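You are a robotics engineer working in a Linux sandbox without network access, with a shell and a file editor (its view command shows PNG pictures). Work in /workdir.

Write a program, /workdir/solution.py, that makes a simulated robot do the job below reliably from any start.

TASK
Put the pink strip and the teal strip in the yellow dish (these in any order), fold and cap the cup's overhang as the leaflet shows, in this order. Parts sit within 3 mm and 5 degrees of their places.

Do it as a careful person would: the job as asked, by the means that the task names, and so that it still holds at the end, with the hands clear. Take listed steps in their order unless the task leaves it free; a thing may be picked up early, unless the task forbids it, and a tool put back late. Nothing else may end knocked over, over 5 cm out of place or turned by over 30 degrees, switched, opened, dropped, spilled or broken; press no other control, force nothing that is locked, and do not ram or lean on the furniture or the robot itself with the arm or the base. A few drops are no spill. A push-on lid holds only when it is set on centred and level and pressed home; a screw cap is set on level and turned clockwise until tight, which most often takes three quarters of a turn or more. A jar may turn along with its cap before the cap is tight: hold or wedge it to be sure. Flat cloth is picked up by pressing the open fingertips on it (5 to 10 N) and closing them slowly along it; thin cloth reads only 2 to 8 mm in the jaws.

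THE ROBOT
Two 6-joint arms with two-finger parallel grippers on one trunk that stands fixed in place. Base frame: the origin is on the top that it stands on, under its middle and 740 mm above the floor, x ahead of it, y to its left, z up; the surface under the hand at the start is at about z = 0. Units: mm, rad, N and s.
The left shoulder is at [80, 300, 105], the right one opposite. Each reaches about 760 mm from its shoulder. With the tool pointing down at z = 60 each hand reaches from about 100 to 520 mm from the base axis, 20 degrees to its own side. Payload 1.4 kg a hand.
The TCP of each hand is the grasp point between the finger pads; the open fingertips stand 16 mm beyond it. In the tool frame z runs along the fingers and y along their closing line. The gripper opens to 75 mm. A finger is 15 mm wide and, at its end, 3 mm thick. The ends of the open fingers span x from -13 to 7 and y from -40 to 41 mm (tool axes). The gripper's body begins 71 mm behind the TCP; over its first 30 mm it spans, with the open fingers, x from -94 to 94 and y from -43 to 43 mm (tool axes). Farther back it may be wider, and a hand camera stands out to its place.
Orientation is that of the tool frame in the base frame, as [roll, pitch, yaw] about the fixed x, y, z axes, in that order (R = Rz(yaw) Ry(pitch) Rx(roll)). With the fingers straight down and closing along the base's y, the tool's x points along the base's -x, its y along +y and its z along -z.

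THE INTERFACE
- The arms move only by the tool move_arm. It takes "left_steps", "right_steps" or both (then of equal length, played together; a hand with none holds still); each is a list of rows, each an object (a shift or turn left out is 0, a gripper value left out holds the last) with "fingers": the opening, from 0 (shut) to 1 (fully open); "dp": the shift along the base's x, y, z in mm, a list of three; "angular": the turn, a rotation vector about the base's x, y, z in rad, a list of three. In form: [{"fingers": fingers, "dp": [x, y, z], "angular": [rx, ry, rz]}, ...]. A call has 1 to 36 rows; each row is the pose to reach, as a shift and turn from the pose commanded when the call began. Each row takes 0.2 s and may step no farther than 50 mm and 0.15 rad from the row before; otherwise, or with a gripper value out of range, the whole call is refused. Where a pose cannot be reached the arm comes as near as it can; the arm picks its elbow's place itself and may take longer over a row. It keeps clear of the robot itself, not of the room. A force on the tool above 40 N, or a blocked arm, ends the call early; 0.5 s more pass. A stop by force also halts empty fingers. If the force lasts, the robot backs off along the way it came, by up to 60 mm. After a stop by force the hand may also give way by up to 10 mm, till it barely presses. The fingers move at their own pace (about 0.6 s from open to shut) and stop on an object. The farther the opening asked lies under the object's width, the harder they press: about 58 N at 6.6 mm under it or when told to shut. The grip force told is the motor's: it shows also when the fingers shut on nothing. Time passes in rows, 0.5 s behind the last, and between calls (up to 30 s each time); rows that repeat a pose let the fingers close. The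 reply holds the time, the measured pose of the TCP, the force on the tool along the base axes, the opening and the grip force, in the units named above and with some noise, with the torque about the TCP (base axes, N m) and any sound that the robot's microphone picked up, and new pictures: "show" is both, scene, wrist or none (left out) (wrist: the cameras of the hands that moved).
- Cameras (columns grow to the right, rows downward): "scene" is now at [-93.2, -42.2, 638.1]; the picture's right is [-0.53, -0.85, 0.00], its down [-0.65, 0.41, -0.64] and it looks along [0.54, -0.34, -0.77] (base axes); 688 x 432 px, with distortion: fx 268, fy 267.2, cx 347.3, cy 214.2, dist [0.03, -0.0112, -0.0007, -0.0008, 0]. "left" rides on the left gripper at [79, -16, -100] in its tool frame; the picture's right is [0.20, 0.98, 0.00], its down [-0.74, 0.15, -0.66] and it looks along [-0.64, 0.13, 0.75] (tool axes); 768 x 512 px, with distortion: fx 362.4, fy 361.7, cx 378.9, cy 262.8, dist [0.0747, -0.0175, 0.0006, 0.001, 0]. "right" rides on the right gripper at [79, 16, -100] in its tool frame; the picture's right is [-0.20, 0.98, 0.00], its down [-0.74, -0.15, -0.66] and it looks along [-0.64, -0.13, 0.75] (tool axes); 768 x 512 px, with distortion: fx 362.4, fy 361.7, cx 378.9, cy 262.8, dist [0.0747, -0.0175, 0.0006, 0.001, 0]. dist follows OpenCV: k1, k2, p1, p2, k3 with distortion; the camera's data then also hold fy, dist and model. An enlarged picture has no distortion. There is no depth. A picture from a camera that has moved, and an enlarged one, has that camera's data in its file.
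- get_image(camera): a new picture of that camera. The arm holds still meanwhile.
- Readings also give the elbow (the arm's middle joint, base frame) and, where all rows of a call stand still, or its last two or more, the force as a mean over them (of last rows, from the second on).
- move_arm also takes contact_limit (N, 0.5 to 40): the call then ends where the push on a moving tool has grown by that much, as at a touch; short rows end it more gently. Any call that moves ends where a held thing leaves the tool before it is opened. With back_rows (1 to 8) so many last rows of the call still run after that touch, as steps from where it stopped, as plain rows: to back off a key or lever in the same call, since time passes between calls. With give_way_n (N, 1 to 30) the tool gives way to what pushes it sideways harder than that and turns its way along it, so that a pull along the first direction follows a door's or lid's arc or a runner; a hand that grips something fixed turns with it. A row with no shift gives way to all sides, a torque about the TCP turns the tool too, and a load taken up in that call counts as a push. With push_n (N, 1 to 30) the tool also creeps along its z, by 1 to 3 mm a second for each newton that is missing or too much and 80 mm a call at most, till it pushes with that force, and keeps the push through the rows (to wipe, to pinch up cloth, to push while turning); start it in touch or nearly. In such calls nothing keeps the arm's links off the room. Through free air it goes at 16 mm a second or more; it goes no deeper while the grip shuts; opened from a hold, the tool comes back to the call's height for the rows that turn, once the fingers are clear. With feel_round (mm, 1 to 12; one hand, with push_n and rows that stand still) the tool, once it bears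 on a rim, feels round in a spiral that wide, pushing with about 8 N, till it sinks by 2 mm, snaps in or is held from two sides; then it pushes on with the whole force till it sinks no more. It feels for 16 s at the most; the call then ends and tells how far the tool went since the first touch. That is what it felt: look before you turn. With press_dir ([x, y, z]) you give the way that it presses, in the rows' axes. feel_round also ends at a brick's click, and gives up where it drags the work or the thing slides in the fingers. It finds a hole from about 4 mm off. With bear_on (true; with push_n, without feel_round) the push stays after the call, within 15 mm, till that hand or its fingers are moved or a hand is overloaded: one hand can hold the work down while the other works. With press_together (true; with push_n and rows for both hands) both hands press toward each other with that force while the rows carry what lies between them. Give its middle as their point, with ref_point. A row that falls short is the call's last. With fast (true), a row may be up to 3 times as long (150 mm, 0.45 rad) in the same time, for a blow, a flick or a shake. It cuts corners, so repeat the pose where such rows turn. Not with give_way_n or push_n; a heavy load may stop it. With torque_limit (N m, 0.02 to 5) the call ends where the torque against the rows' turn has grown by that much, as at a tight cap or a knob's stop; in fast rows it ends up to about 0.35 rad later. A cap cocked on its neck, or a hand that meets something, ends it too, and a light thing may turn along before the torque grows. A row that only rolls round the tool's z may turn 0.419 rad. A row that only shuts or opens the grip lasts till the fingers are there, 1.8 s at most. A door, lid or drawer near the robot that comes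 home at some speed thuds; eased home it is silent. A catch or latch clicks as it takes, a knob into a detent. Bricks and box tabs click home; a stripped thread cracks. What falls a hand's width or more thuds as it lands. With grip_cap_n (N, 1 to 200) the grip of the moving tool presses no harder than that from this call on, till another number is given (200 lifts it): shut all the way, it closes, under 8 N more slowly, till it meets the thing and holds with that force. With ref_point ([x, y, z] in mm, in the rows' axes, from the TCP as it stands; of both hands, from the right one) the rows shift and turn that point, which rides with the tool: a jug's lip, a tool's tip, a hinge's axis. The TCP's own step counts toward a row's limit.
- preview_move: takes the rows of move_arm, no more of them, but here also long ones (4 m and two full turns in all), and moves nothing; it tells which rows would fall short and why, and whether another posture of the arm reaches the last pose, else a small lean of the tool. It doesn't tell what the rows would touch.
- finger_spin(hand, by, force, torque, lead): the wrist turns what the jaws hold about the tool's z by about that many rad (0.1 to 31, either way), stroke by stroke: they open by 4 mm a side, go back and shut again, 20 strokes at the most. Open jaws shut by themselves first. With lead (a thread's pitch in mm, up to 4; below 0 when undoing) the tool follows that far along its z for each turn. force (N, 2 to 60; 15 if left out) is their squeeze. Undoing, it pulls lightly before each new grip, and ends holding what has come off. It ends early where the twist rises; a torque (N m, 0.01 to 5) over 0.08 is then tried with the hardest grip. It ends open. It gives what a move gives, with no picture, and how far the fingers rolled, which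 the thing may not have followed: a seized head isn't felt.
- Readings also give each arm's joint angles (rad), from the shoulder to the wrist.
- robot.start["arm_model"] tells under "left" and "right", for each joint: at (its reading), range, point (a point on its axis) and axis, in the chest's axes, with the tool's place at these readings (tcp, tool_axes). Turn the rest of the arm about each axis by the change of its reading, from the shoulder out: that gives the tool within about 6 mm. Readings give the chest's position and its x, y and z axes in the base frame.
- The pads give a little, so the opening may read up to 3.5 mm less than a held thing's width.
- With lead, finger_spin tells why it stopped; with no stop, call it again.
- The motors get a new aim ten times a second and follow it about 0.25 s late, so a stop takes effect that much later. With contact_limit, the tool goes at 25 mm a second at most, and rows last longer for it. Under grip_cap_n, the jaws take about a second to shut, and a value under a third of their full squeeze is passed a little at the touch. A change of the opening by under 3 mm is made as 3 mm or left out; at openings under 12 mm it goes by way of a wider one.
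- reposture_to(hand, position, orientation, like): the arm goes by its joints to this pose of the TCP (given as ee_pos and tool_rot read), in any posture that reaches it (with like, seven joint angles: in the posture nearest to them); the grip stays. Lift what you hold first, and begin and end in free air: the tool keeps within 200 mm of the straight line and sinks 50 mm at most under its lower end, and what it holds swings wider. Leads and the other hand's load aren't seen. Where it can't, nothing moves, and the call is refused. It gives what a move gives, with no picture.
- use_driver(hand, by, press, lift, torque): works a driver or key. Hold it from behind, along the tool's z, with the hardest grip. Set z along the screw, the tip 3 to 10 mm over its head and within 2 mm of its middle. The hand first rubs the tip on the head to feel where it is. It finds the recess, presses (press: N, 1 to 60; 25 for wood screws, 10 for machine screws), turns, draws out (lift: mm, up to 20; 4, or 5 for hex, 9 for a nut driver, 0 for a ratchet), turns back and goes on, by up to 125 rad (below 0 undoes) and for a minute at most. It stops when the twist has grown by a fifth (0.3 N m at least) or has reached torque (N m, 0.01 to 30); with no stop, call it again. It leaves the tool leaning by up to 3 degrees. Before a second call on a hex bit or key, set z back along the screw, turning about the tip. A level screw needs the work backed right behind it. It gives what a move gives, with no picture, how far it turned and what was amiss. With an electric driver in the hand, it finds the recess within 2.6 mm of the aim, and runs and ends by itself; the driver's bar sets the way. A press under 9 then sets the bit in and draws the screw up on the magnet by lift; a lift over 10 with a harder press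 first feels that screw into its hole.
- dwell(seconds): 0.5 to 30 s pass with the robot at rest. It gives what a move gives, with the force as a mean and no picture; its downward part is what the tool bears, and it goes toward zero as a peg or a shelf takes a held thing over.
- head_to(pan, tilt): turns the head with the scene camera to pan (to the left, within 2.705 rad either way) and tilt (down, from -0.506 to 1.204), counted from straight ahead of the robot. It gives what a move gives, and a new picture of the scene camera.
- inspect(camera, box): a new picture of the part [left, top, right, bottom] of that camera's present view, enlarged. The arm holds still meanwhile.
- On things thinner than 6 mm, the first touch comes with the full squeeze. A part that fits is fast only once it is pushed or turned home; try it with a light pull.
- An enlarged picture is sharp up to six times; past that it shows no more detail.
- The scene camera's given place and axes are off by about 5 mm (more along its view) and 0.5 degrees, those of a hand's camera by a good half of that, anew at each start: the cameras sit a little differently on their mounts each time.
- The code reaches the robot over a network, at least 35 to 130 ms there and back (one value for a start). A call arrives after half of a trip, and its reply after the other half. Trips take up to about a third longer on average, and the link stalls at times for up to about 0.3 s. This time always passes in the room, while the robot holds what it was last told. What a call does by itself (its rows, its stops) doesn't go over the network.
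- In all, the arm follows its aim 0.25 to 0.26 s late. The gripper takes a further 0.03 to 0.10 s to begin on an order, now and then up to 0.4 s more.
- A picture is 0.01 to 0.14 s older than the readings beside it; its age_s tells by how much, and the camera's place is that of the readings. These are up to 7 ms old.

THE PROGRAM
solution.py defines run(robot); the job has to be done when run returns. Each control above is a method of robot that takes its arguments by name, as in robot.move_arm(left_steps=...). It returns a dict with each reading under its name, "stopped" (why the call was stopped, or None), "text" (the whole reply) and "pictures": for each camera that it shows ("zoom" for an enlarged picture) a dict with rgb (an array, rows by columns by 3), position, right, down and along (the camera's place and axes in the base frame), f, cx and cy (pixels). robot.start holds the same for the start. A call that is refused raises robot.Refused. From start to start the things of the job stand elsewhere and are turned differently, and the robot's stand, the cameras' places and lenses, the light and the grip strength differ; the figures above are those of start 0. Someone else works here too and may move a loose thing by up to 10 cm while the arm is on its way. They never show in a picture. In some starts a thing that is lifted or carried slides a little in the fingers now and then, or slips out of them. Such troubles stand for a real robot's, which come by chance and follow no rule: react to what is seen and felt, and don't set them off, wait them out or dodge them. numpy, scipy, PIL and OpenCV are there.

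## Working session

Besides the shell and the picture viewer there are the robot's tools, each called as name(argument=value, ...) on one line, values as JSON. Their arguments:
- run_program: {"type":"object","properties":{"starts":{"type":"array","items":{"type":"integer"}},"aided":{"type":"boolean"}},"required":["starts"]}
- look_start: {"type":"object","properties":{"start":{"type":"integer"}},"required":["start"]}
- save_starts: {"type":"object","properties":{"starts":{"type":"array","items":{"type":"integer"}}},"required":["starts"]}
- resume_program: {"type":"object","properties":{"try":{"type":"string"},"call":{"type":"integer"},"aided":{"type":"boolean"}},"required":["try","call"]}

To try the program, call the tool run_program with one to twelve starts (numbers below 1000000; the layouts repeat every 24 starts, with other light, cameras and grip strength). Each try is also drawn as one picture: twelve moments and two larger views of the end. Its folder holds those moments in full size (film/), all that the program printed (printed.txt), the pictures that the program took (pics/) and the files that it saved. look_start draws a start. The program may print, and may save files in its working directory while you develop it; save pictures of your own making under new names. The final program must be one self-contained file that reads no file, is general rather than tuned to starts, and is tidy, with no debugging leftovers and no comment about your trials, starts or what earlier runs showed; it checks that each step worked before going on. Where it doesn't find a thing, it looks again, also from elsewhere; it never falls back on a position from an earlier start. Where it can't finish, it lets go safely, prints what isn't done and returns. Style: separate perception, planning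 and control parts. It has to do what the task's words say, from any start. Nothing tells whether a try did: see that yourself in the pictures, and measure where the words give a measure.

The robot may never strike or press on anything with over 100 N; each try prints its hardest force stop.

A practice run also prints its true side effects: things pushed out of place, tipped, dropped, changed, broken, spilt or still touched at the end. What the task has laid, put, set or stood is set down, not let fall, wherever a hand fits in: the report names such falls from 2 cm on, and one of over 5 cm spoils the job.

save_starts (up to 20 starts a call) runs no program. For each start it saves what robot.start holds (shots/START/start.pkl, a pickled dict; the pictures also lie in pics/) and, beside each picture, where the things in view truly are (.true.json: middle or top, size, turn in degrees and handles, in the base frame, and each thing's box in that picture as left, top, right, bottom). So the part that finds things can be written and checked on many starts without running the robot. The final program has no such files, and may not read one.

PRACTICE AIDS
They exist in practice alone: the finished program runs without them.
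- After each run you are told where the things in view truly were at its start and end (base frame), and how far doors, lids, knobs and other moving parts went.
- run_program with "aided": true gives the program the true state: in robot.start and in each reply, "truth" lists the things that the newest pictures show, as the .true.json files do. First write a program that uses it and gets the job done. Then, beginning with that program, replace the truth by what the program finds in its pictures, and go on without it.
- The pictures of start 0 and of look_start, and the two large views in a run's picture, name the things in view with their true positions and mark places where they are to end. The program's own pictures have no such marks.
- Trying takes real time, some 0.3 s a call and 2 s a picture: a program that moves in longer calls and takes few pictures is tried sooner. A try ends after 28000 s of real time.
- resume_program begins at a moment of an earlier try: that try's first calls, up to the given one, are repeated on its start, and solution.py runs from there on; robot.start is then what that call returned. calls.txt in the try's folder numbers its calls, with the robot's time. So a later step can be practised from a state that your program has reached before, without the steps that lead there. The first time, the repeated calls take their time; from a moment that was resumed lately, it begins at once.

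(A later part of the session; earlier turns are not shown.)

```bash
cd /workdir && cat src/i_job.py
```

```text
# ================================================================ the job

SEARCH_SPOTS = ((450, 20), (230, 25), (680, 10), (700, 22), (330, 15), (580, 0), (200, 50), (520, 30), (760, 5))  # range, bearing
TRIES = 4


class Job:
    def __init__(self, robot):
        self.arm = Arm(robot)
        self.white = white_of(robot.start["pictures"]["right"], self.world.pose("camera"))
        self.picture = Picture(robot.start["pictures"]["right"], self.white)
        self.board_home = None

    @property
    def world(self):
        return self.arm.world

    # ---- looking

    def look(self, wanted=None):
        """Take a picture into the belief, and tell the things that it showed."""
        self.picture = Picture(self.arm.shoot(), self.white)
        self.arm.world, seen, self.missed = observed(self.world, self.picture, wanted)
        return seen

    def go(self, pose, opening=None):
        """Travel to a pose, setting the fingers on the way."""
        for _ in range(3):
            if self.arm.travel(pose, Space(self.world, max(self.world.opening, opening or 0)), opening):
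                return True
        return False

    def view(self, target, distance, wanted=None):
        """Look at a point from about this distance."""
        for pose in itertools.islice(Space(self.world, self.world.opening).viewpoints(target, distance), 3):
            if self.go(pose):
                return self.look(wanted)
        return set()

    def search(self, name):
        """Look over the table till a thing shows."""
        spots = [ARM_BASE + reach * heading(angle * DEG) for reach, angle in SEARCH_SPOTS]
        if name in self.world.frames:
            spots.insert(0, self.world.pose(name).p)
        if not any(name in self.view(spot, distance, name) for distance in (440, 330) for spot in spots):
            raise GiveUp(f"the {name} is nowhere to be seen")

    def examine(self, name, distance):
        """Make sure from nearby where a thing is."""
        for attempt in range(TRIES):
            middle = self.world.pose(name)(np.vstack(PIECES[name]).mean(axis=0))
            if name in self.view(middle, distance + 25 * attempt, name):
                return
            self.search(name)
        raise GiveUp(f"the {name} cannot be made out from nearby")

    def survey(self):
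        """Find how the camera sits on the hand, rise straight up, and find the things."""
        self.arm.world = observed(with_fingertips(self.world, self.picture), self.picture)[0]
        start, space = self.arm.tool, Space(self.world, FULL_OPENING)
        for height in np.linspace(start.p[2], 290, 4)[1:]:
            poses = [Pose([*start.p[:2], height], tool_axes(0, lean)) for lean in degrees(0, 80, 5)]
            self.arm.slide([next(pose for pose in poses if space.joints(pose) is not None)], step=25)
        self.picture = Picture(self.arm.shoot(), self.white)
        self.arm.world = observed(with_fingertips(self.world, self.picture), self.picture)[0]
        self.arm.grip(STRIP_OPENING)
        for reach, angle in SEARCH_SPOTS[:3]:
            self.view(ARM_BASE + reach * heading(angle * DEG), 440)
        for name in ("peg", "rest", "dish", "cap"):
            if name not in self.world.frames:
                self.search(name)

    # ---- taking things

    def reach(self, name, grasp, opening, standoffs):
        """Bring the open fingers to a grasp (in a thing's frame), looking again at each standoff on the way in."""
        def goal(standoff):
            return backed(self.world.pose(name) * grasp, standoff)

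        if not self.go(goal(standoffs[0]), opening):
            return False
        for standoff in (*standoffs, 0, 0, 0):
            expected = goal(0)
            if not self.look(name) & {name, *self.world.chain(name)[1:2]} or expected.gap(goal(0))[0] > 20:
                break
            if self.arm.tool.gap(goal(0))[0] < 2.2:
                return True
            if not self.arm.settle(goal(standoff), 3 if standoff else 1.5, step=6):
                break
        else:
            return True
        self.back_off(standoffs[0])
        return False

    def back_off(self, distance):
        """Draw the hand back along its fingers, or else upward."""
        space, tool = Space(self.world, self.world.opening), self.arm.tool
        poses = (backed(tool, distance), backed(tool, distance / 2).shifted(distance / 2 * UP), raised(tool, distance))
        self.arm.slide([next((pose for pose in poses if space.joints(pose) is not None), poses[-1])])

    def take(self, name, grasp, opening, standoffs, squeeze):
        """Grasp a thing. If the fingers miss it, open them and draw back."""
        if grasp is None or not self.reach(name, grasp, opening, standoffs):
            return False
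        if not self.arm.seize(name, grasp.p, squeeze):
            self.arm.grip(opening)
            self.back_off(standoffs[0])
        return self.arm.load is not None

    def move(self, name, pick, put):
        """Pick a thing up and put it in its place, trying each again where it fails."""
        for _ in range(2 * TRIES):
            try:
                if (self.arm.load or pick(name)) and put(name):
                    return
            except Dropped:
                self.arm.load = None
                self.world.forget(name)
                self.look()
                raise GiveUp(f"the {name} was dropped")
        raise GiveUp(f"the {name} could not be put in its place")

    # ---- the strips

    def pick_strip(self, name):
        self.examine("rest", 270)
        if not self.take(name, next(strip_holds(Space(self.world, STRIP_OPENING), name), None), STRIP_OPENING, (35, 14), 200):
            return False
        self.arm.slide([self.arm.tool.shifted(30 * UP)], step=8)
        self.look()
        return True

    def put_strip(self, name):
        self.examine("dish", 330)
        expected, place = self.world.pose("dish"), strip_place(Space(self.world, 14), name)
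        if place is None or not self.go(raised(place, 45)):
            return False
        self.look()
        place = strip_place(Space(self.world, 14), name, place)
        if "dish" in self.missed or expected.gap(self.world.pose("dish"))[0] > 25 or place is None:
            return False
        if not (self.arm.slide([raised(place, 40)]) and self.arm.settle(place, 3, step=6)):
            self.arm.slide([raised(place, 45)])
            return False
        self.arm.release(14)
        self.world.forget(name)
        self.arm.slide([raised(place, 70)])
        self.look()
        return True

    # ---- the cup

    def pick_cup(self, name):
        self.examine("rest", 270)
        away = 5 * self.world.pose("cup").R[:, 2]
        if not self.take(name, next(cup_holds(Space(self.world, FULL_OPENING)), None), FULL_OPENING, (55, 25), 200):
            return False
        self.arm.slide([self.arm.tool.shifted(35 * UP + away)], step=8)
        self.look()
        return True

    def put_cup(self, name):
        space = Space(self.world, self.world.opening)
        turn = turn_at_peg(space, self.world.frames[name][1], CUP_WAY)
        if turn is None:
            raise GiveUp("the peg is out of reach")

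        def at(height):
            return over_peg(self.world, self.world.frames[name][1], turn, height)

        view = next(peg_views(space, turn), None)
        if view is None or not self.go(view) or "peg" not in self.look("peg"):
            self.examine("peg", 330)
        if not self.go(at(CUP_WAY[0])):
            return False
        self.look()
        self.arm.settle(at(CUP_WAY[0]))
        self.arm.slide([at(height) for height in CUP_WAY[1:]], contact_limit=10)
        self.look()
        cup = self.world.pose("cup")
        if cup.p[2] > CUP_ON_PEG + 10:
            self.arm.slide([at(height) for height in CUP_WAY[::-1] if height > cup.p[2]])
            return False
        self.arm.release(FULL_OPENING)
        seat = Pose(self.world.pose("peg").p + CUP_ON_PEG * UP, turn_onto(cup.R[:, 2], UP) @ cup.R)
        self.world.place("cup", "peg", self.world.pose("peg").inv() * seat, spread((1.2, 1.2, 0.2), (0.6, 0.6, 2)))
        self.back_off(70)
        self.look()
        return True

    # ---- the tabs

    def fold_tab(self, angle, axes, deeper):
        """Push a tab over and press it flat. False if it is not heard to click."""
        clicks = self.arm.sounds.count("click")
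        self.arm.slide(tab_stroke(self.world.pose("cup"), angle, axes)[:1])
        self.look()
        self.arm.slide(tab_stroke(self.world.pose("cup"), angle, axes, deeper), step=4)
        return self.arm.sounds.count("click") > clicks

    def fold_tabs(self):
        axes = folding_axes(Space(self.world, 0))
        if axes is None or not self.go(tab_stroke(self.world.pose("cup"), 0, axes)[-1].shifted(15 * UP), 0):
            raise GiveUp("the tabs are out of reach")
        self.arm.sounds, standing = [], [*TAB_ANGLES[::2], *TAB_ANGLES[1::2]]
        for deeper in (0, 2, 4):
            standing = [angle for angle in standing if not self.fold_tab(angle, axes, deeper)]
            if self.arm.sounds.count("click") >= len(TAB_ANGLES):
                return
        raise GiveUp("not all tabs are folded")

    # ---- the board

    def find_board(self):
        """Find the board, which lies under the dish."""
        if "board" not in self.view(self.world.pose("dish")((-20, -70, 0)), 400, "board"):
            self.search("board")

    def come_to_board(self, plan, opening):
        """Bring the fingers down at the board, and tell the rest of the way that plan(space) gives."""
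        way = plan(Space(self.world, opening))
        if way is None or not self.go(way[0], opening):
            return None
        self.look("board")
        way = plan(Space(self.world, opening))
        return way[1:] if way and self.arm.slide([way[1].shifted(8 * UP), way[1]], step=4) else None

    def draw_board(self, distance):
        """Draw the board nearer, and with it the cap."""
        self.find_board()
        self.board_home = self.board_home or self.world.pose("board")
        way = self.come_to_board(lambda space: board_pull(space, 15 + 1.2 * distance), BOARD_OPENING)
        if way:
            self.arm.drag(way, BOARD_FORCE)
            for name, share in (("cap", 1), ("dish", 0.6)):
                pose = self.world.pose(name)
                self.world.place(name, None, pose.shifted(share * distance * unit(way[-1].p - way[-2].p)), FIRST_SPREAD[name] / 3)
        self.world.forget("board")

    def return_board(self):
        """Push the board back to where it was."""
        for _ in range(TRIES if self.board_home else 0):
            self.find_board()
            if self.world.pose("board").gap(self.board_home)[0] < 25:
                return
            way = self.come_to_board(lambda space: board_push(space, self.board_home), 0)
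            if way:
                self.arm.slide(way, step=4)
                self.back_off(40)
                self.world.loosen("dish", FIRST_SPREAD["dish"] / 3)
            self.world.forget("board")

    # ---- the cap

    def pick_cap(self, name):
        self.examine(name, 240)
        grasp = next(cap_holds(Space(self.world, CAP_OPENING)), None)
        if grasp is None:
            self.draw_board(np.clip(np.linalg.norm(self.world.pose(name).p - ARM_BASE) - CAP_RANGE, 10, 60))
        if not self.take(name, grasp, CAP_OPENING, (40, 18), 25):
            return False
        self.arm.slide([raised(self.arm.tool, 40)], step=8)
        self.look()
        return True

    def put_cap(self, name):
        turn = turn_at_peg(Space(self.world, self.world.opening), self.world.frames[name][1], CAP_WAY)
        if turn is None:
            raise GiveUp("the cup is out of reach")

        def at(height):
            aside = (self.world.pose("cup")(CUP_HALF * UP) - self.world.pose("peg").p) * [1, 1, 0]
            return over_peg(self.world, self.world.frames[name][1], turn, FOOT_HEIGHT + height).shifted(aside)

        if not self.go(at(20)):
            return False
        if not ("cup" in self.look() and self.arm.settle(at(8), step=4)):
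            return False
        self.look()
        self.arm.sounds = []
        self.arm.slide([at(-CAP_SKIRT - 1)], step=2)
        self.arm.release(FULL_OPENING)
        self.world.rehang(name, "cup", spread((3, 3, 2), (6, 6, 0)))
        self.back_off(50)
        return self.press_cap()

    def press_cap(self):
        """Press the cap home with the closed fingertips, if it lies centred and level. False unless it snaps."""
        for force in CAP_FORCES:
            pose = cap_press(Space(self.world, 0))
            if pose is None or not self.go(pose.shifted(25 * UP), 0):
                break
            if not ({"cap", "cup"} <= self.look() and cap_seated(self.world)):
                break
            pose = cap_press(Space(self.world, 0)) or pose
            self.arm.slide([pose.shifted(8 * UP), pose], step=4)
            self.arm.press(pose, force)
            self.arm.slide([pose.shifted(25 * UP)])
            if "snap" in self.arm.sounds:
                self.look()
                return True
        return False


def run(robot):
    job = Job(robot)
    try:
        job.survey()
        for name in STRIPS:
            job.move(name, job.pick_strip, job.put_strip)
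        job.move("cup", job.pick_cup, job.put_cup)
        job.fold_tabs()
        job.move("cap", job.pick_cap, job.put_cap)
        job.return_board()
    except GiveUp as reason:
        print("Not done:", reason)
```

```bash
cd /workdir && cat src/a_geom.py src/b_kin.py src/c_shapes.py
```

```text
"""Lay two strips in the dish, set the cup on its peg, fold its tabs and press its cap on.

The right arm does the job, guided by its hand camera. Units: mm, rad, N.
Parts: geometry, models, perception, planning, control, the job.
"""
import itertools
import re

import cv2
import numpy as np
from scipy.ndimage import map_coordinates
from scipy.optimize import least_squares
from scipy.spatial.transform import Rotation

# ================================================================ geometry

UP = np.array([0.0, 0.0, 1.0])
DEG = np.pi / 180


def unit(v):
    v = np.asarray(v, float)
    return v / np.linalg.norm(v, axis=-1, keepdims=True)


def rot(vector):
    return Rotation.from_rotvec(vector).as_matrix()


def rotvec(matrix):
    return Rotation.from_matrix(matrix).as_rotvec()


def axis_turn(axis, angle):
    c, s = np.cos(angle), np.sin(angle)
    i, j = (axis + 1) % 3, (axis + 2) % 3
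    matrix = np.eye(3)
    matrix[i, i], matrix[i, j], matrix[j, i], matrix[j, j] = c, -s, s, c
    return matrix


def turn_onto(a, b):
    """The least turn that takes direction a to direction b."""
    axis = np.cross(unit(a), unit(b))
    size = np.linalg.norm(axis)
    return rot(axis / max(size, 1e-9) * np.arctan2(size, unit(a) @ unit(b)))


def heading(angle):
    return np.array([np.cos(angle), np.sin(angle), 0.0])


def degrees(first, last, step):
    return np.arange(first, last + step / 2, step) * DEG


class Pose:
    """A rigid frame: origin p and axes in the columns of R."""

    def __init__(self, p=(0, 0, 0), R=None):
        self.p = np.array(p, float)
        self.R = np.eye(3) if R is None else np.array(R, float)

    def __mul__(self, other):
        return Pose(self.p + self.R @ other.p, self.R @ other.R)

    def __call__(self, points):
        return np.asarray(points, float) @ self.R.T + self.p

    def inv(self):
        return Pose(-self.R.T @ self.p, self.R.T)

    def shifted(self, dp):
        return Pose(self.p + dp, self.R)

    def nudged(self, twist):
        """Shifted by twist[:3] and turned by twist[3:], both along its own axes."""
        return self * Pose(twist[:3], rot(twist[3:]))

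    def towards(self, other, t):
        return Pose(self.p + t * (other.p - self.p), rot(t * rotvec(other.R @ self.R.T)) @ self.R)

    def gap(self, other):
        return np.linalg.norm(other.p - self.p), np.linalg.norm(rotvec(other.R @ self.R.T))


def placing(local, point, R):
    """The pose with axes R that has its point local at the given point."""
    return Pose(np.asarray(point, float) - R @ local, R)


def tool_axes(azimuth, lean, roll=0.0):
    """Tool pointing down, leaned forward by lean towards azimuth, then rolled about its own z."""
    return axis_turn(2, azimuth) @ axis_turn(1, np.pi - lean) @ axis_turn(2, roll)


def ring(radius, z, count=36):
    angles = np.arange(count) * 2 * np.pi / count
    return np.c_[radius * np.cos(angles), radius * np.sin(angles), np.full(count, z)]


def corners(*spans):
    return np.array(list(itertools.product(*spans)), float)


class Solid:
    """A box, or a cylinder about z, between the corners low and high of a frame."""

    def __init__(self, pose, low, high, rounded=False):
        self.inverse = (pose * Pose(np.add(low, high) / 2)).inv()
        self.half = np.subtract(high, low) / 2
        self.rounded = rounded

    def distance(self, points):
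        local = np.abs(self.inverse(points))
        over = local - self.half
        if self.rounded:
            over = np.c_[np.hypot(local[:, 0], local[:, 1]) - self.half[0], over[:, 2]]
        return np.linalg.norm(np.maximum(over, 0), axis=1) + np.minimum(over.max(axis=1), 0)


def cylinder(pose, radius, bottom, top):
    return Solid(pose, (-radius, -radius, bottom), (radius, radius, top), rounded=True)


# ================================================================ models: the right arm

ARM_BASE = np.array([60.0, -300.0, 0.0])
SHOULDER = np.array([20.0, 0.0, 105.0])
UPPER_ARM = np.array([0.0, 0.0, 264.0])
FOREARM = np.array([-60.0, 0.0, 245.3])
WRIST = np.array([0.0, 0.0, 73.9])
HAND = np.array([44.0, 0.0, 166.4])
JOINT_LOW = np.array([-2.5, -1.5, 0.30, -1.50, 0.12, -2.02])
JOINT_HIGH = np.array([2.5, 2.0, 2.95, 1.52, 3.02, 2.02])
STIFFNESS = np.array([370, 370, 190, 10, 10, 10]) * 1000.0  # N mm a rad
FULL_OPENING = 75.0
FINGERTIP = np.array([6.0, 0.0, 17.0])  # the corner that is lowest when the tool leans forward
# Sections of a finger from its tip back: z, least x, thickness.
FINGER_SECTIONS = np.array([[17.9, -6, 2.8], [-9, -29, 7.6], [-52, -74, 26], [-71, -94, 26]])
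CAMERA_AT = np.array([78.2, 16.5, -100.0])


def link_frames(q):
    """Frames of upper arm, forearm, wrist and tool at the joint angles q."""
    swing = axis_turn(2, q[0])
    upper = Pose(ARM_BASE + swing @ SHOULDER, swing @ axis_turn(1, q[1]))
    fore = Pose(upper(UPPER_ARM), swing @ axis_turn(1, q[1] + q[2]))
    wrist = Pose(fore(FOREARM), swing @ axis_turn(1, q[1] + q[2] + q[3]))
    axes = wrist.R @ axis_turn(0, q[4] - np.pi / 2) @ axis_turn(2, q[5])
    return upper, fore, wrist, Pose(wrist(WRIST) + axes @ HAND, axes)


def tool_at(q):
    return link_frames(q)[3]


def joint_axes(q):
    """A point on each joint's axis, and that axis."""
    upper, fore, wrist, tool = link_frames(q)
    centre = wrist(WRIST)
    return (np.array([ARM_BASE, upper.p, fore.p, wrist.p, centre, centre]),
            np.array([UP, upper.R[:, 1], fore.R[:, 1], wrist.R[:, 1], wrist.R[:, 0], tool.R[:, 2]]))


def bearing_down(q, force):
    """The joint angles to aim at, so that the fingertips at q press straight down with this force."""
    points, axes = joint_axes(q)
    return q + (axes * np.cross(tool_at(q)(FINGERTIP) - points, -force * UP)).sum(axis=1) / STIFFNESS


def joints_for(tool):
    """Joint angles (elbow up, limits aside) that give this tool pose; None if it is too far."""
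    centre = tool.p - tool.R @ HAND - ARM_BASE
    q0 = np.arctan2(centre[1], centre[0])
    swing = axis_turn(2, q0)
    axes = swing.T @ tool.R
    pitch = np.arctan2(axes[0, 2], axes[2, 2]) % (2 * np.pi)
    q4 = np.pi / 2 - np.arcsin(np.clip(axes[1, 2], -1, 1))
    rest = (axis_turn(1, pitch) @ axis_turn(0, q4 - np.pi / 2)).T @ axes
    span = swing.T @ centre - SHOULDER - axis_turn(1, pitch) @ WRIST
    a, b = UPPER_ARM[2], np.linalg.norm(FOREARM)
    cosine = (span @ span - a * a - b * b) / (2 * a * b)
    if abs(cosine) > 1:
        return None
    bend = np.arccos(cosine)
    q1 = np.arctan2(span[0], span[2]) - np.arctan2(b * np.sin(bend), a + b * cosine)
    q2 = bend - np.arctan2(FOREARM[0], FOREARM[2])
    return np.array([q0, q1, q2, pitch - q1 - q2, q4, np.arctan2(rest[1, 0], rest[0, 0])])


def bearing(point):
    """The azimuth of a point as seen from the arm's base."""
    return np.arctan2(point[1] - ARM_BASE[1], point[0] - ARM_BASE[0])


def hand_pieces(opening):
    """Convex pieces of the fingers and of the gripper's body, in the tool frame."""
    pieces = [corners((-94, 8), (-46, 46), (-101, -62))]
    for side in (-1, 1):
        sections = [np.array([[5.4, 0, z], [5.4, thick, z], [x, 0, z], [x, 2.8, z], [max(x, -44), thick, z]])
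                    for z, x, thick in FINGER_SECTIONS]
        pieces += [(np.vstack(pair) + [0, 0.51 * opening, 0]) * [1, side, 1] for pair in zip(sections, sections[1:])]
    return pieces


def beads(start, end, radius, count):
    """Spheres (x, y, z, radius) along a line."""
    return np.c_[np.linspace(start, end, count), np.full(count, radius)]


def finger_spheres(opening):
    spheres = []
    for z in (16, 9, 1, -9, -22, -37, -52, -64):
        x, thick = (np.interp(-z, -FINGER_SECTIONS[:, 0], FINGER_SECTIONS[:, k]) for k in (1, 2))
        for y in (-opening / 2, opening / 2):
            outer = y + np.copysign(thick - 1, y)
            spheres += [beads((5.5, y, z), (x + 1, y, z), 1, 2 + int(-x / 18)),
                        beads((5.5, outer, z), (max(x + 1, -44), outer, z), 1, 2 + int(-x / 30))]
    return np.vstack(spheres)


PALM_SPHERES = np.vstack([
    np.c_[corners((-86, -58, -30, -2), (-35, -12, 12, 35), (-72, -90)), np.full(32, 9)],
    beads((-44, 0, -120), (-44, 0, -166), 35, 3),
    beads((5, 3, -118), (60, 13, -104), 7, 4),
    beads(CAMERA_AT, CAMERA_AT, 16, 1)])
WRIST_SPHERES = np.vstack([beads((0, -10, 0), (0, 10, 0), 38, 2), beads((0, 0, 74), (-60, 0, 74), 36, 3)])
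FOREARM_SPHERES = np.vstack([beads((0, -10, 0), (0, 10, 0), 45, 2), beads((-55, 0, 50), (-60, 0, 215), 32, 6)])


# ================================================================ models: the things

CUP_RADIUS, CUP_HALF = 27.0, 82.5  # the cup's z runs from its mouth to its foot
TAB_RADIUS, TAB_LENGTH = 25.0, 10.0
TAB_ANGLES = (22.5 + 45 * np.arange(8)) * DEG
PEG_TOP, FOOT_HEIGHT = 181.0, 195.5  # the cup's foot stands this high once it is on the peg
CUP_ON_PEG = FOOT_HEIGHT - CUP_HALF
CAP_RADIUS, CAP_HEIGHT, CAP_SKIRT = 30.0, 12.0, 5.5  # laid on the foot, its skirt hangs so far over it
DISH_HALF, DISH_FLOOR, DISH_RIM = np.array([100.0, 70.0]), 4.0, 30.0
BOARD_HALF, BOARD_TOP = np.array([105.0, 120.0]), 8.0
CUP_ON_REST = Pose((-5, 0, 50), [[0, 0, 1], [0, -1, 0], [1, 0, 0]])
STRIPS = ("pink", "teal")
STRIP_WIDTH, TAIL_LENGTH = 5.9, 17.0
# Where a strip's helix begins (at its tail) and ends on the cup: z and angle.
STRIP_RUNS = {"pink": ((-53.0, 0.15), (65.3, 0.723)), "teal": ((65.0, -0.729), (-58.5, -0.139))}


class Strip:
    """A strip's shape. Its frame stands where the tail's straight part begins: z along the tail, y through its face."""

    def __init__(self, begin, end):
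        z, angle = np.linspace(begin, end, 7).T
        outward = np.c_[np.cos(angle), np.sin(angle), 0 * z]
        spine = outward * (CUP_RADIUS + 0.4) + np.outer(z, UP)
        across = unit(np.cross(np.gradient(spine, axis=0, edge_order=2), outward))
        inward = UP * np.sign(z[-1] - z[0])
        tail, edge = unit(outward[0] - 0.27 * inward), np.cross(inward, outward[0])
        bend = spine[0] + 3.7 * outward[0] - 3.0 * inward
        self.on_cup = Pose(bend, np.array([edge, np.cross(tail, edge), tail]).T)
        spine = np.vstack([bend + tail * TAIL_LENGTH, bend, spine])
        across = np.vstack([edge, edge, across]) * STRIP_WIDTH / 2
        own = self.on_cup.inv()
        self.spine = own(spine)
        edges = np.stack([own(spine - across), own(spine + across)], axis=1)
        self.pieces = [np.vstack(pair) for pair in zip(edges, edges[1:])]


def rounded_rectangle(half, radius, z):
    arc = ring(radius, z, 24)[:7]
    quarter = arc + [half[0] - radius, half[1] - radius, 0]
    return np.vstack([quarter * [a, b, 1] for a in (1, -1) for b in (1, -1)])


def vee_half(x, side):
    return np.vstack([corners((x - 6, x + 6), (0, 30 * side), (8, 12)), corners((x - 6, x + 6), (21 * side, 30 * side), (33,))])


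STRIP_SHAPES = {name: Strip(*run) for name, run in STRIP_RUNS.items()}
# Convex pieces whose joint outline is each thing's outline in a picture.
PIECES = {
    "rest": [corners((-109.8, 109.8), (-49.9, 49.9), (0, 7.9)), corners((-97, -87), (-22, 22), (8, 45))]
            + [vee_half(x, side) for x in (-50, 50) for side in (-1, 1)],
    "board": [corners(*np.outer(BOARD_HALF, (-1, 1)), (0, BOARD_TOP))],
    "cup": [np.vstack([ring(CUP_RADIUS, -CUP_HALF, 48), ring(CUP_RADIUS, CUP_HALF, 48)])],
    "peg": [np.vstack([ring(18, 54.2), ring(22.1, 59.3), ring(22.1, 172.4), ring(16.2, PEG_TOP)])],
    "dish": [np.vstack([rounded_rectangle(DISH_HALF - inset, 13, z) for inset, z in ((2.5, 4.5), (0.2, 9.5), (0, 29.2))])],
    "cap": [np.vstack([ring(29.85, 0, 48), ring(29.85, 10.5, 48), ring(28.4, CAP_HEIGHT, 48)])],
    **{name: shape.pieces for name, shape in STRIP_SHAPES.items()}}
# Spheres that cover a thing while it is carried.
LOAD_SPHERES = {
    "cup": beads((0, 0, -68), (0, 0, 76), 30, 7),
    "cap": np.c_[ring(25, 6, 12), np.full(12, 7)],
    **{name: np.c_[shape.spine, np.full(len(shape.spine), 3)] for name, shape in STRIP_SHAPES.items()}}


def solids_of(name, pose):
    """What the arm has to keep clear of, for a thing at this pose."""
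    if name == "rest":
        return [Solid(pose, (-110, -50, 0), (110, 50, 8)), Solid(pose, (-97, -22, 0), (-87, 22, 45)),
                Solid(pose, (-56, -30, 0), (-44, 30, 33)), Solid(pose, (44, -30, 0), (56, 30, 33))]
    if name == "cup":
        return [cylinder(pose, CUP_RADIUS, -CUP_HALF, CUP_HALF + TAB_LENGTH)]
    if name == "peg":
        return [cylinder(pose, 82, 0, 18), cylinder(pose, 22, 0, PEG_TOP)]
    if name == "dish":
        x, y = DISH_HALF
        return [Solid(pose, low + (0,), high + (DISH_RIM,)) for low, high in (
            ((-x, -y), (8 - x, y)), ((x - 8, -y), (x, y)), ((-x, -y), (x, 8 - y)), ((-x, y - 8), (x, y)))]
    if name == "board":
        return [Solid(pose, (*-BOARD_HALF, 0), (*BOARD_HALF, BOARD_TOP))]
    if name == "cap":
        return [cylinder(pose, CAP_RADIUS, 0, CAP_HEIGHT)]
    spine = STRIP_SHAPES[name].spine
    return [Solid(pose, (-3, -1, 0), (3, 1, TAIL_LENGTH)),
            cylinder(pose * Pose(spine[2], turn_onto(UP, spine[-1] - spine[2])), 3, 0, 122)]
```

```bash
cd /workdir && cat src/d_vision.py src/e_belief.py
```

```text
# ================================================================ perception: pictures

# Hue from, hue to (degrees), least and most saturation, least brightness.
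COLOURS = {"peg": (240, 292, 0.28, 1.0, 0.08), "dish": (43, 68, 0.36, 1.0, 0.15), "rest": (22, 41, 0.30, 0.64, 0.13),
           "board": (22, 41, 0.25, 0.68, 0.13), "cap": (26, 44, 0.65, 1.0, 0.10), "pink": (320, 347, 0.28, 1.0, 0.15),
           "teal": (163, 188, 0.35, 1.0, 0.10)}


class Picture:
    """A picture of the hand's camera, undistorted and white balanced."""

    def __init__(self, shot, white):
        self.K = np.array([[shot["f"], 0, shot["cx"]], [0, shot["fy"], shot["cy"]], [0, 0, 1]])
        dist = np.array(shot["dist"], float)
        self.rgb = cv2.undistort(shot["rgb"], self.K, dist).astype(np.float32) / white.astype(np.float32)
        covered = cv2.undistort(np.full(self.rgb.shape[:2], 255, np.uint8), self.K, dist) == 255
        self.frame = cv2.erode(covered.astype(np.uint8), np.ones((9, 9)), borderValue=0) > 0
        self.hsv = cv2.cvtColor(cv2.GaussianBlur(self.rgb, (0, 0), 0.8) / 255, cv2.COLOR_RGB2HSV)
        self.masks = {}
        shades = cv2.GaussianBlur(np.sqrt(self.rgb), (0, 0), 1)
        self.contrast = np.linalg.norm(np.concatenate(np.gradient(shades, axis=(0, 1)), axis=-1), axis=-1)
        self.edges = self.contrast > 0.17

    def mask(self, name):
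        """The pixels that have this thing's colour."""
        if name not in self.masks:
            hue, saturation, value = self.hsv.transpose(2, 0, 1)
            h0, h1, s0, s1, v0 = COLOURS[name]
            self.masks[name] = (hue > h0) & (hue < h1) & (saturation > s0) & (saturation <= s1) & (value > v0)
        return self.masks[name]

    def pixels(self, points):
        """Where points of the camera's frame show."""
        return points[..., :2] / np.maximum(points[..., 2:], 10) * self.K[[0, 1], [0, 1]] + self.K[:2, 2]

    def rays(self, pixels):
        flat = (np.asarray(pixels, float) - self.K[:2, 2]) / self.K[[0, 1], [0, 1]]
        return np.concatenate([flat, np.ones_like(flat[..., :1])], axis=-1)

    def silhouette(self, pieces, margin=0, scale=1.0):
        """The pixels covered by convex pieces that are given in the camera's frame."""
        image = np.zeros([round(n * scale) for n in self.frame.shape], np.uint8)
        for piece in pieces:
            if piece[:, 2].max() > 10:
                hull = cv2.convexHull((self.pixels(piece) * scale * 8).astype(np.int32))
                cv2.fillConvexPoly(image, hull, 1, shift=3)
                if margin:
                    cv2.polylines(image, [hull], True, 1, 2 * margin + 1, shift=3)
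        return image > 0

    def holds(self, region, pixels):
        """Whether each of the pixels lies in a region of the picture."""
        index = np.round(pixels).astype(int)
        inside = ((index >= 0) & (index < region.shape[::-1])).all(axis=-1)
        index = np.where(inside[..., None], index, 0)
        return inside & region[index[..., 1], index[..., 0]]

    def colours_at(self, pixels):
        where = [pixels[..., 1], pixels[..., 0]]
        return np.stack([map_coordinates(self.rgb[..., k], where, order=1, mode="nearest") for k in range(3)], axis=-1)

    def outline(self, mask, region):
        """Points where a mask's border runs along an edge within a region, set on that edge to a part of a pixel."""
        contours = cv2.findContours(mask.astype(np.uint8), cv2.RETR_LIST, cv2.CHAIN_APPROX_NONE)[0]
        points = np.vstack([np.zeros((0, 2), int)] + [c[::3, 0] for c in contours if len(c) > 30])
        points = points[self.holds(region, points)]
        soft = cv2.GaussianBlur(mask.astype(np.float32), (0, 0), 1.5)
        slope = np.stack([cv2.Sobel(soft, -1, 1, 0), cv2.Sobel(soft, -1, 0, 1)], axis=-1)[points[:, 1], points[:, 0]]
        outward = -slope / (np.linalg.norm(slope, axis=1, keepdims=True) + 1e-6)
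        steps = np.arange(-2.5, 3.51, 0.25)
        colours = self.colours_at(points[:, None] + steps[:, None] * outward[:, None])
        colours -= colours[:, :2].mean(axis=1, keepdims=True)
        change = colours[:, -2:].mean(axis=1, keepdims=True)
        outside = (colours * change).sum(axis=2) / ((change ** 2).sum(axis=2) + 1e-6)
        points = points + (steps[-1] + 0.125 - np.clip(outside, 0, 1).sum(axis=1) * 0.25)[:, None] * outward
        return points[self.holds(self.edges, points) & (np.linalg.norm(change[:, 0], axis=1) > 9)]


def nearest_on_outline(picture, pieces, points):
    """For each image point: its signed distance from the joint outline of convex pieces (given in the
    camera's frame), and the outward normal and the point in space of the outline there."""
    rows = np.arange(len(points))
    distance, normal, source = np.full(len(points), np.inf), np.zeros((len(points), 2)), np.zeros((len(points), 3))
    for piece in pieces:
        pixels = picture.pixels(piece)
        order = cv2.convexHull(pixels.astype(np.float32), returnPoints=False)[:, 0]
        following = np.roll(order, -1)
        edge = pixels[following] - pixels[order]
        length = np.linalg.norm(edge, axis=1) + 1e-9
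        normals = np.c_[edge[:, 1], -edge[:, 0]] / length[:, None]
        offset = points[:, None] - pixels[order]
        t = np.clip((offset * edge).sum(axis=2) / length ** 2, 0, 1)
        away = offset - t[..., None] * edge
        k = (away ** 2).sum(axis=2).argmin(axis=1)
        away, t = away[rows, k], t[rows, k]
        size = np.linalg.norm(away, axis=1) + 1e-9
        sign = np.where(((offset * normals).sum(axis=2) <= 0).all(axis=1), -1.0, 1.0)
        a, b = piece[order[k]], piece[following[k]]
        t = t * a[:, 2] / (t * a[:, 2] + (1 - t) * b[:, 2])
        better = sign * size < distance
        distance[better] = (sign * size)[better]
        normal[better] = (away * (sign / size)[:, None])[better]
        source[better] = (a + t[:, None] * (b - a))[better]
    return distance, normal, source


# ================================================================ perception: what is where

# A joint lies off its motor's reading by a fixed offset, by its sag, and by a play that changes as it moves.
OFFSET_SPREAD = np.array([0, 1.3, 1.2, 1.5, 1.3, 2.5]) * DEG
SAG = np.array([0, 0.55, 0.3, 0.9, 0, 0]) * DEG
PLAY_SPREAD = np.array([0.37, 0.22, 0.45, 0.35, 0.5, 0.4]) * DEG
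MOUNT_SPREAD = np.r_[2.2, 2.2, 3.8, np.full(3, 0.35 * DEG)]


def spread(shift, turn):
    """Standard deviations along and about a frame's axes, from mm and degrees."""
    return np.r_[np.broadcast_to(shift, 3), np.broadcast_to(turn, 3) * DEG]


def levers(q):
    """How much of the arm's weight hangs on each joint, roughly from 0 to 1."""
    upper, fore, wrist, tool = link_frames(q)
    out = [(point - upper.p) @ heading(q[0]) for point in (fore.p, wrist.p, tool((-44, 0, -110)))]
    return np.array([0, (out[1] + out[2]) / 1000, (out[1] + out[2] - 2 * out[0]) / 600, (out[2] - out[1]) / 130, 0, 0])


class World:
    """A Kalman filter over the arm's joint errors and the poses of its camera and of the things.

    Each frame hangs on a parent (None for the table, or "tool"); its error is a twist along its own axes.
    """

    SLOTS = ("offsets", "play", "camera", "rest", "cup", "pink", "teal", "peg", "dish", "cap", "board")

    def __init__(self, mount):
        self.offsets, self.play = np.zeros(6), np.zeros(6)
        self.frames = {}
        self.cup_print = None
        self.cov = np.diag(np.r_[OFFSET_SPREAD, PLAY_SPREAD, np.zeros(6 * len(self.SLOTS) - 12)] ** 2)
        self.motors, self.reading, self.opening = None, None, FULL_OPENING
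        self.place("camera", "tool", mount, MOUNT_SPREAD)

    def copy(self):
        other = object.__new__(World)
        other.__dict__.update(self.__dict__, frames=dict(self.frames), cov=self.cov.copy())
        return other

    def slot(self, name):
        first = 6 * self.SLOTS.index(name)
        return slice(first, first + 6)

    def things(self):
        return [name for name in self.frames if name != "camera"]

    def chain(self, name):
        """A frame and all that it hangs on."""
        return [] if name is None else ["tool"] if name == "tool" else [name] + self.chain(self.frames[name][0])

    def riders(self, name):
        """The things that hang on a frame."""
        return [other for other in self.things() if name in self.chain(other)[1:]]

    def place(self, name, parent, pose, deviations):
        self.frames[name] = parent, pose
        self.cov[self.slot(name)] = self.cov[:, self.slot(name)] = 0
        self.loosen(name, deviations)

    def rehang(self, name, parent, deviations):
        self.place(name, parent, self.pose(parent).inv() * self.pose(name), deviations)

    def loosen(self, name, deviations):
        self.cov[self.slot(name), self.slot(name)] += np.diag(np.square(deviations))

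    def forget(self, name):
        for other in self.riders(name) + [name]:
            self.frames.pop(other, None)

    def follow(self, motors, reading, opening):
        """Take in new readings. The farther the joints moved, the less is known of their play."""
        if self.motors is not None:
            kept, play = np.exp(-np.sqrt(np.linalg.norm(motors - self.motors) / 0.8)), self.slot("play")
            self.play = self.play * kept
            self.cov[play] *= kept
            self.cov[:, play] *= kept
            self.loosen("play", PLAY_SPREAD * np.sqrt(1 - kept ** 2))
        self.motors, self.reading, self.opening = motors, reading, opening

    def error(self, q):
        return self.offsets + self.play + SAG * levers(q)

    def joints(self):
        return self.motors + self.error(self.motors)

    def pose(self, name):
        if name is None:
            return Pose()
        if name == "tool":
            return tool_at(self.joints()) * tool_at(self.motors).inv() * self.reading
        parent, pose = self.frames[name]
        return self.pose(parent) * pose

    def view_of(self, name):
        return self.pose("camera").inv() * self.pose(name)

    def seen_from_camera(self, name):
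        """The pieces of a thing, or of the hand, in the camera's frame. Those of a strip behind the cup are left out."""
        view = self.view_of(name)
        pieces = [view(piece) for piece in (hand_pieces(self.opening) if name == "tool" else PIECES[name])]
        if name in STRIPS and self.frames[name][0] == "cup":
            cup = self.view_of("cup").inv()
            middles = cup([piece.mean(axis=0) for piece in pieces])
            facing = (unit(middles * [1, 1, 0]) * unit(cup.p - middles)).sum(axis=1)
            return [piece for k, piece in enumerate(pieces) if k == 0 or facing[k] > 0.2]
        return pieces

    def corrected(self, change):
        other = self.copy()
        other.change = change
        other.offsets, other.play = self.offsets + change[:6], self.play + change[6:12]
        other.frames = {name: (parent, pose.nudged(change[self.slot(name)])) for name, (parent, pose) in self.frames.items()}
        return other

    def slopes(self, name, points, directions):
        """How far points of a thing move along directions, as the camera sees it, with each error."""
        slopes = np.zeros((len(points), len(self.cov)))
        for sign, frames in ((1, self.chain(name)), (-1, self.chain("camera"))):
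            for frame in frames:
                if frame == "tool":
                    moves = np.array([(directions * np.cross(axis, points - point)).sum(axis=1)
                                      for point, axis in zip(*joint_axes(self.joints()))]).T
                    slopes[:, :12] += sign * np.c_[moves, moves]
                else:
                    pose = self.pose(frame)
                    slopes[:, self.slot(frame)] += sign * np.c_[directions @ pose.R, np.cross(points - pose.p, directions) @ pose.R]
        return slopes

    def pixel_slopes(self, picture, name, points, across):
        """How far points of a thing (in the camera's frame) move along directions in the picture with each error."""
        depth = np.maximum(points[:, 2:], 10)
        sideways = across * picture.K[[0, 1], [0, 1]] / depth
        directions = np.c_[sideways, -(sideways * points[:, :2] / depth).sum(axis=1)]
        camera = self.pose("camera")
        return self.slopes(name, camera(points), directions @ camera.R.T)

    def outline_misfit(self, picture, name, pixels):
        """How far pixels lie outside a thing's outline, and how each error changes that."""
        distance, normal, source = nearest_on_outline(picture, self.seen_from_camera(name), pixels)
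        return distance, -self.pixel_slopes(picture, name, source, normal)

    def mark_misfit(self, picture, name, marks, pixels):
        """How far marks on a thing show from the given pixels, and how each error changes that."""
        points = self.view_of(name)(marks)
        across = np.tile(np.eye(2), (len(points), 1))
        return (picture.pixels(points) - pixels).ravel(), self.pixel_slopes(picture, name, points.repeat(2, axis=0), across)

    def doubt(self, slopes):
        """The standard deviation of quantities with these slopes."""
        return np.sqrt(np.maximum(((slopes @ self.cov) * slopes).sum(axis=1), 0))

    def surprise(self, other, name):
        """By how many standard deviations another belief has a thing elsewhere, as seen from the camera."""
        place = self.pose(name).p
        shift = self.pose("camera")(other.view_of(name).p) - place
        slopes = self.slopes(name, np.tile(place, (3, 1)), np.eye(3))
        return np.sqrt(shift @ np.linalg.solve(slopes @ self.cov @ slopes.T + np.eye(3), shift))

    def fitted(self, misfit, widest, noise, count, start=None):
        """The belief that makes misfit(belief) small, stray measurements aside, beginning at the belief start.

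        As neighbouring measurements err alike, all of them together weigh no more than count do.
        """
        size = len(self.cov)
        world, change = (self, np.zeros(size)) if start in (None, self) else (start, start.change)
        first_gate = np.clip(2.5 * self.doubt(misfit(world)[1]) + 3, 4, widest)
        for progress in (0, 0, 0.2, 0.4, 0.6, 0.8, 1, 1):
            distance, slopes = misfit(world)
            gate = first_gate ** (1 - progress) * (3.3 * noise) ** progress
            weight = np.maximum(1 - (distance / gate) ** 2, 0) ** 2
            weight *= min(1, count / max(weight.sum(), 1)) / (0.8 * noise + 0.06 * gate) ** 2
            cov = np.linalg.solve(np.eye(size) + self.cov @ (slopes.T * weight) @ slopes, self.cov)
            change = cov @ (slopes.T * weight) @ (slopes @ change - distance)
            world = self.corrected(change)
        world.cov = (cov + cov.T) / 2
        return world
```

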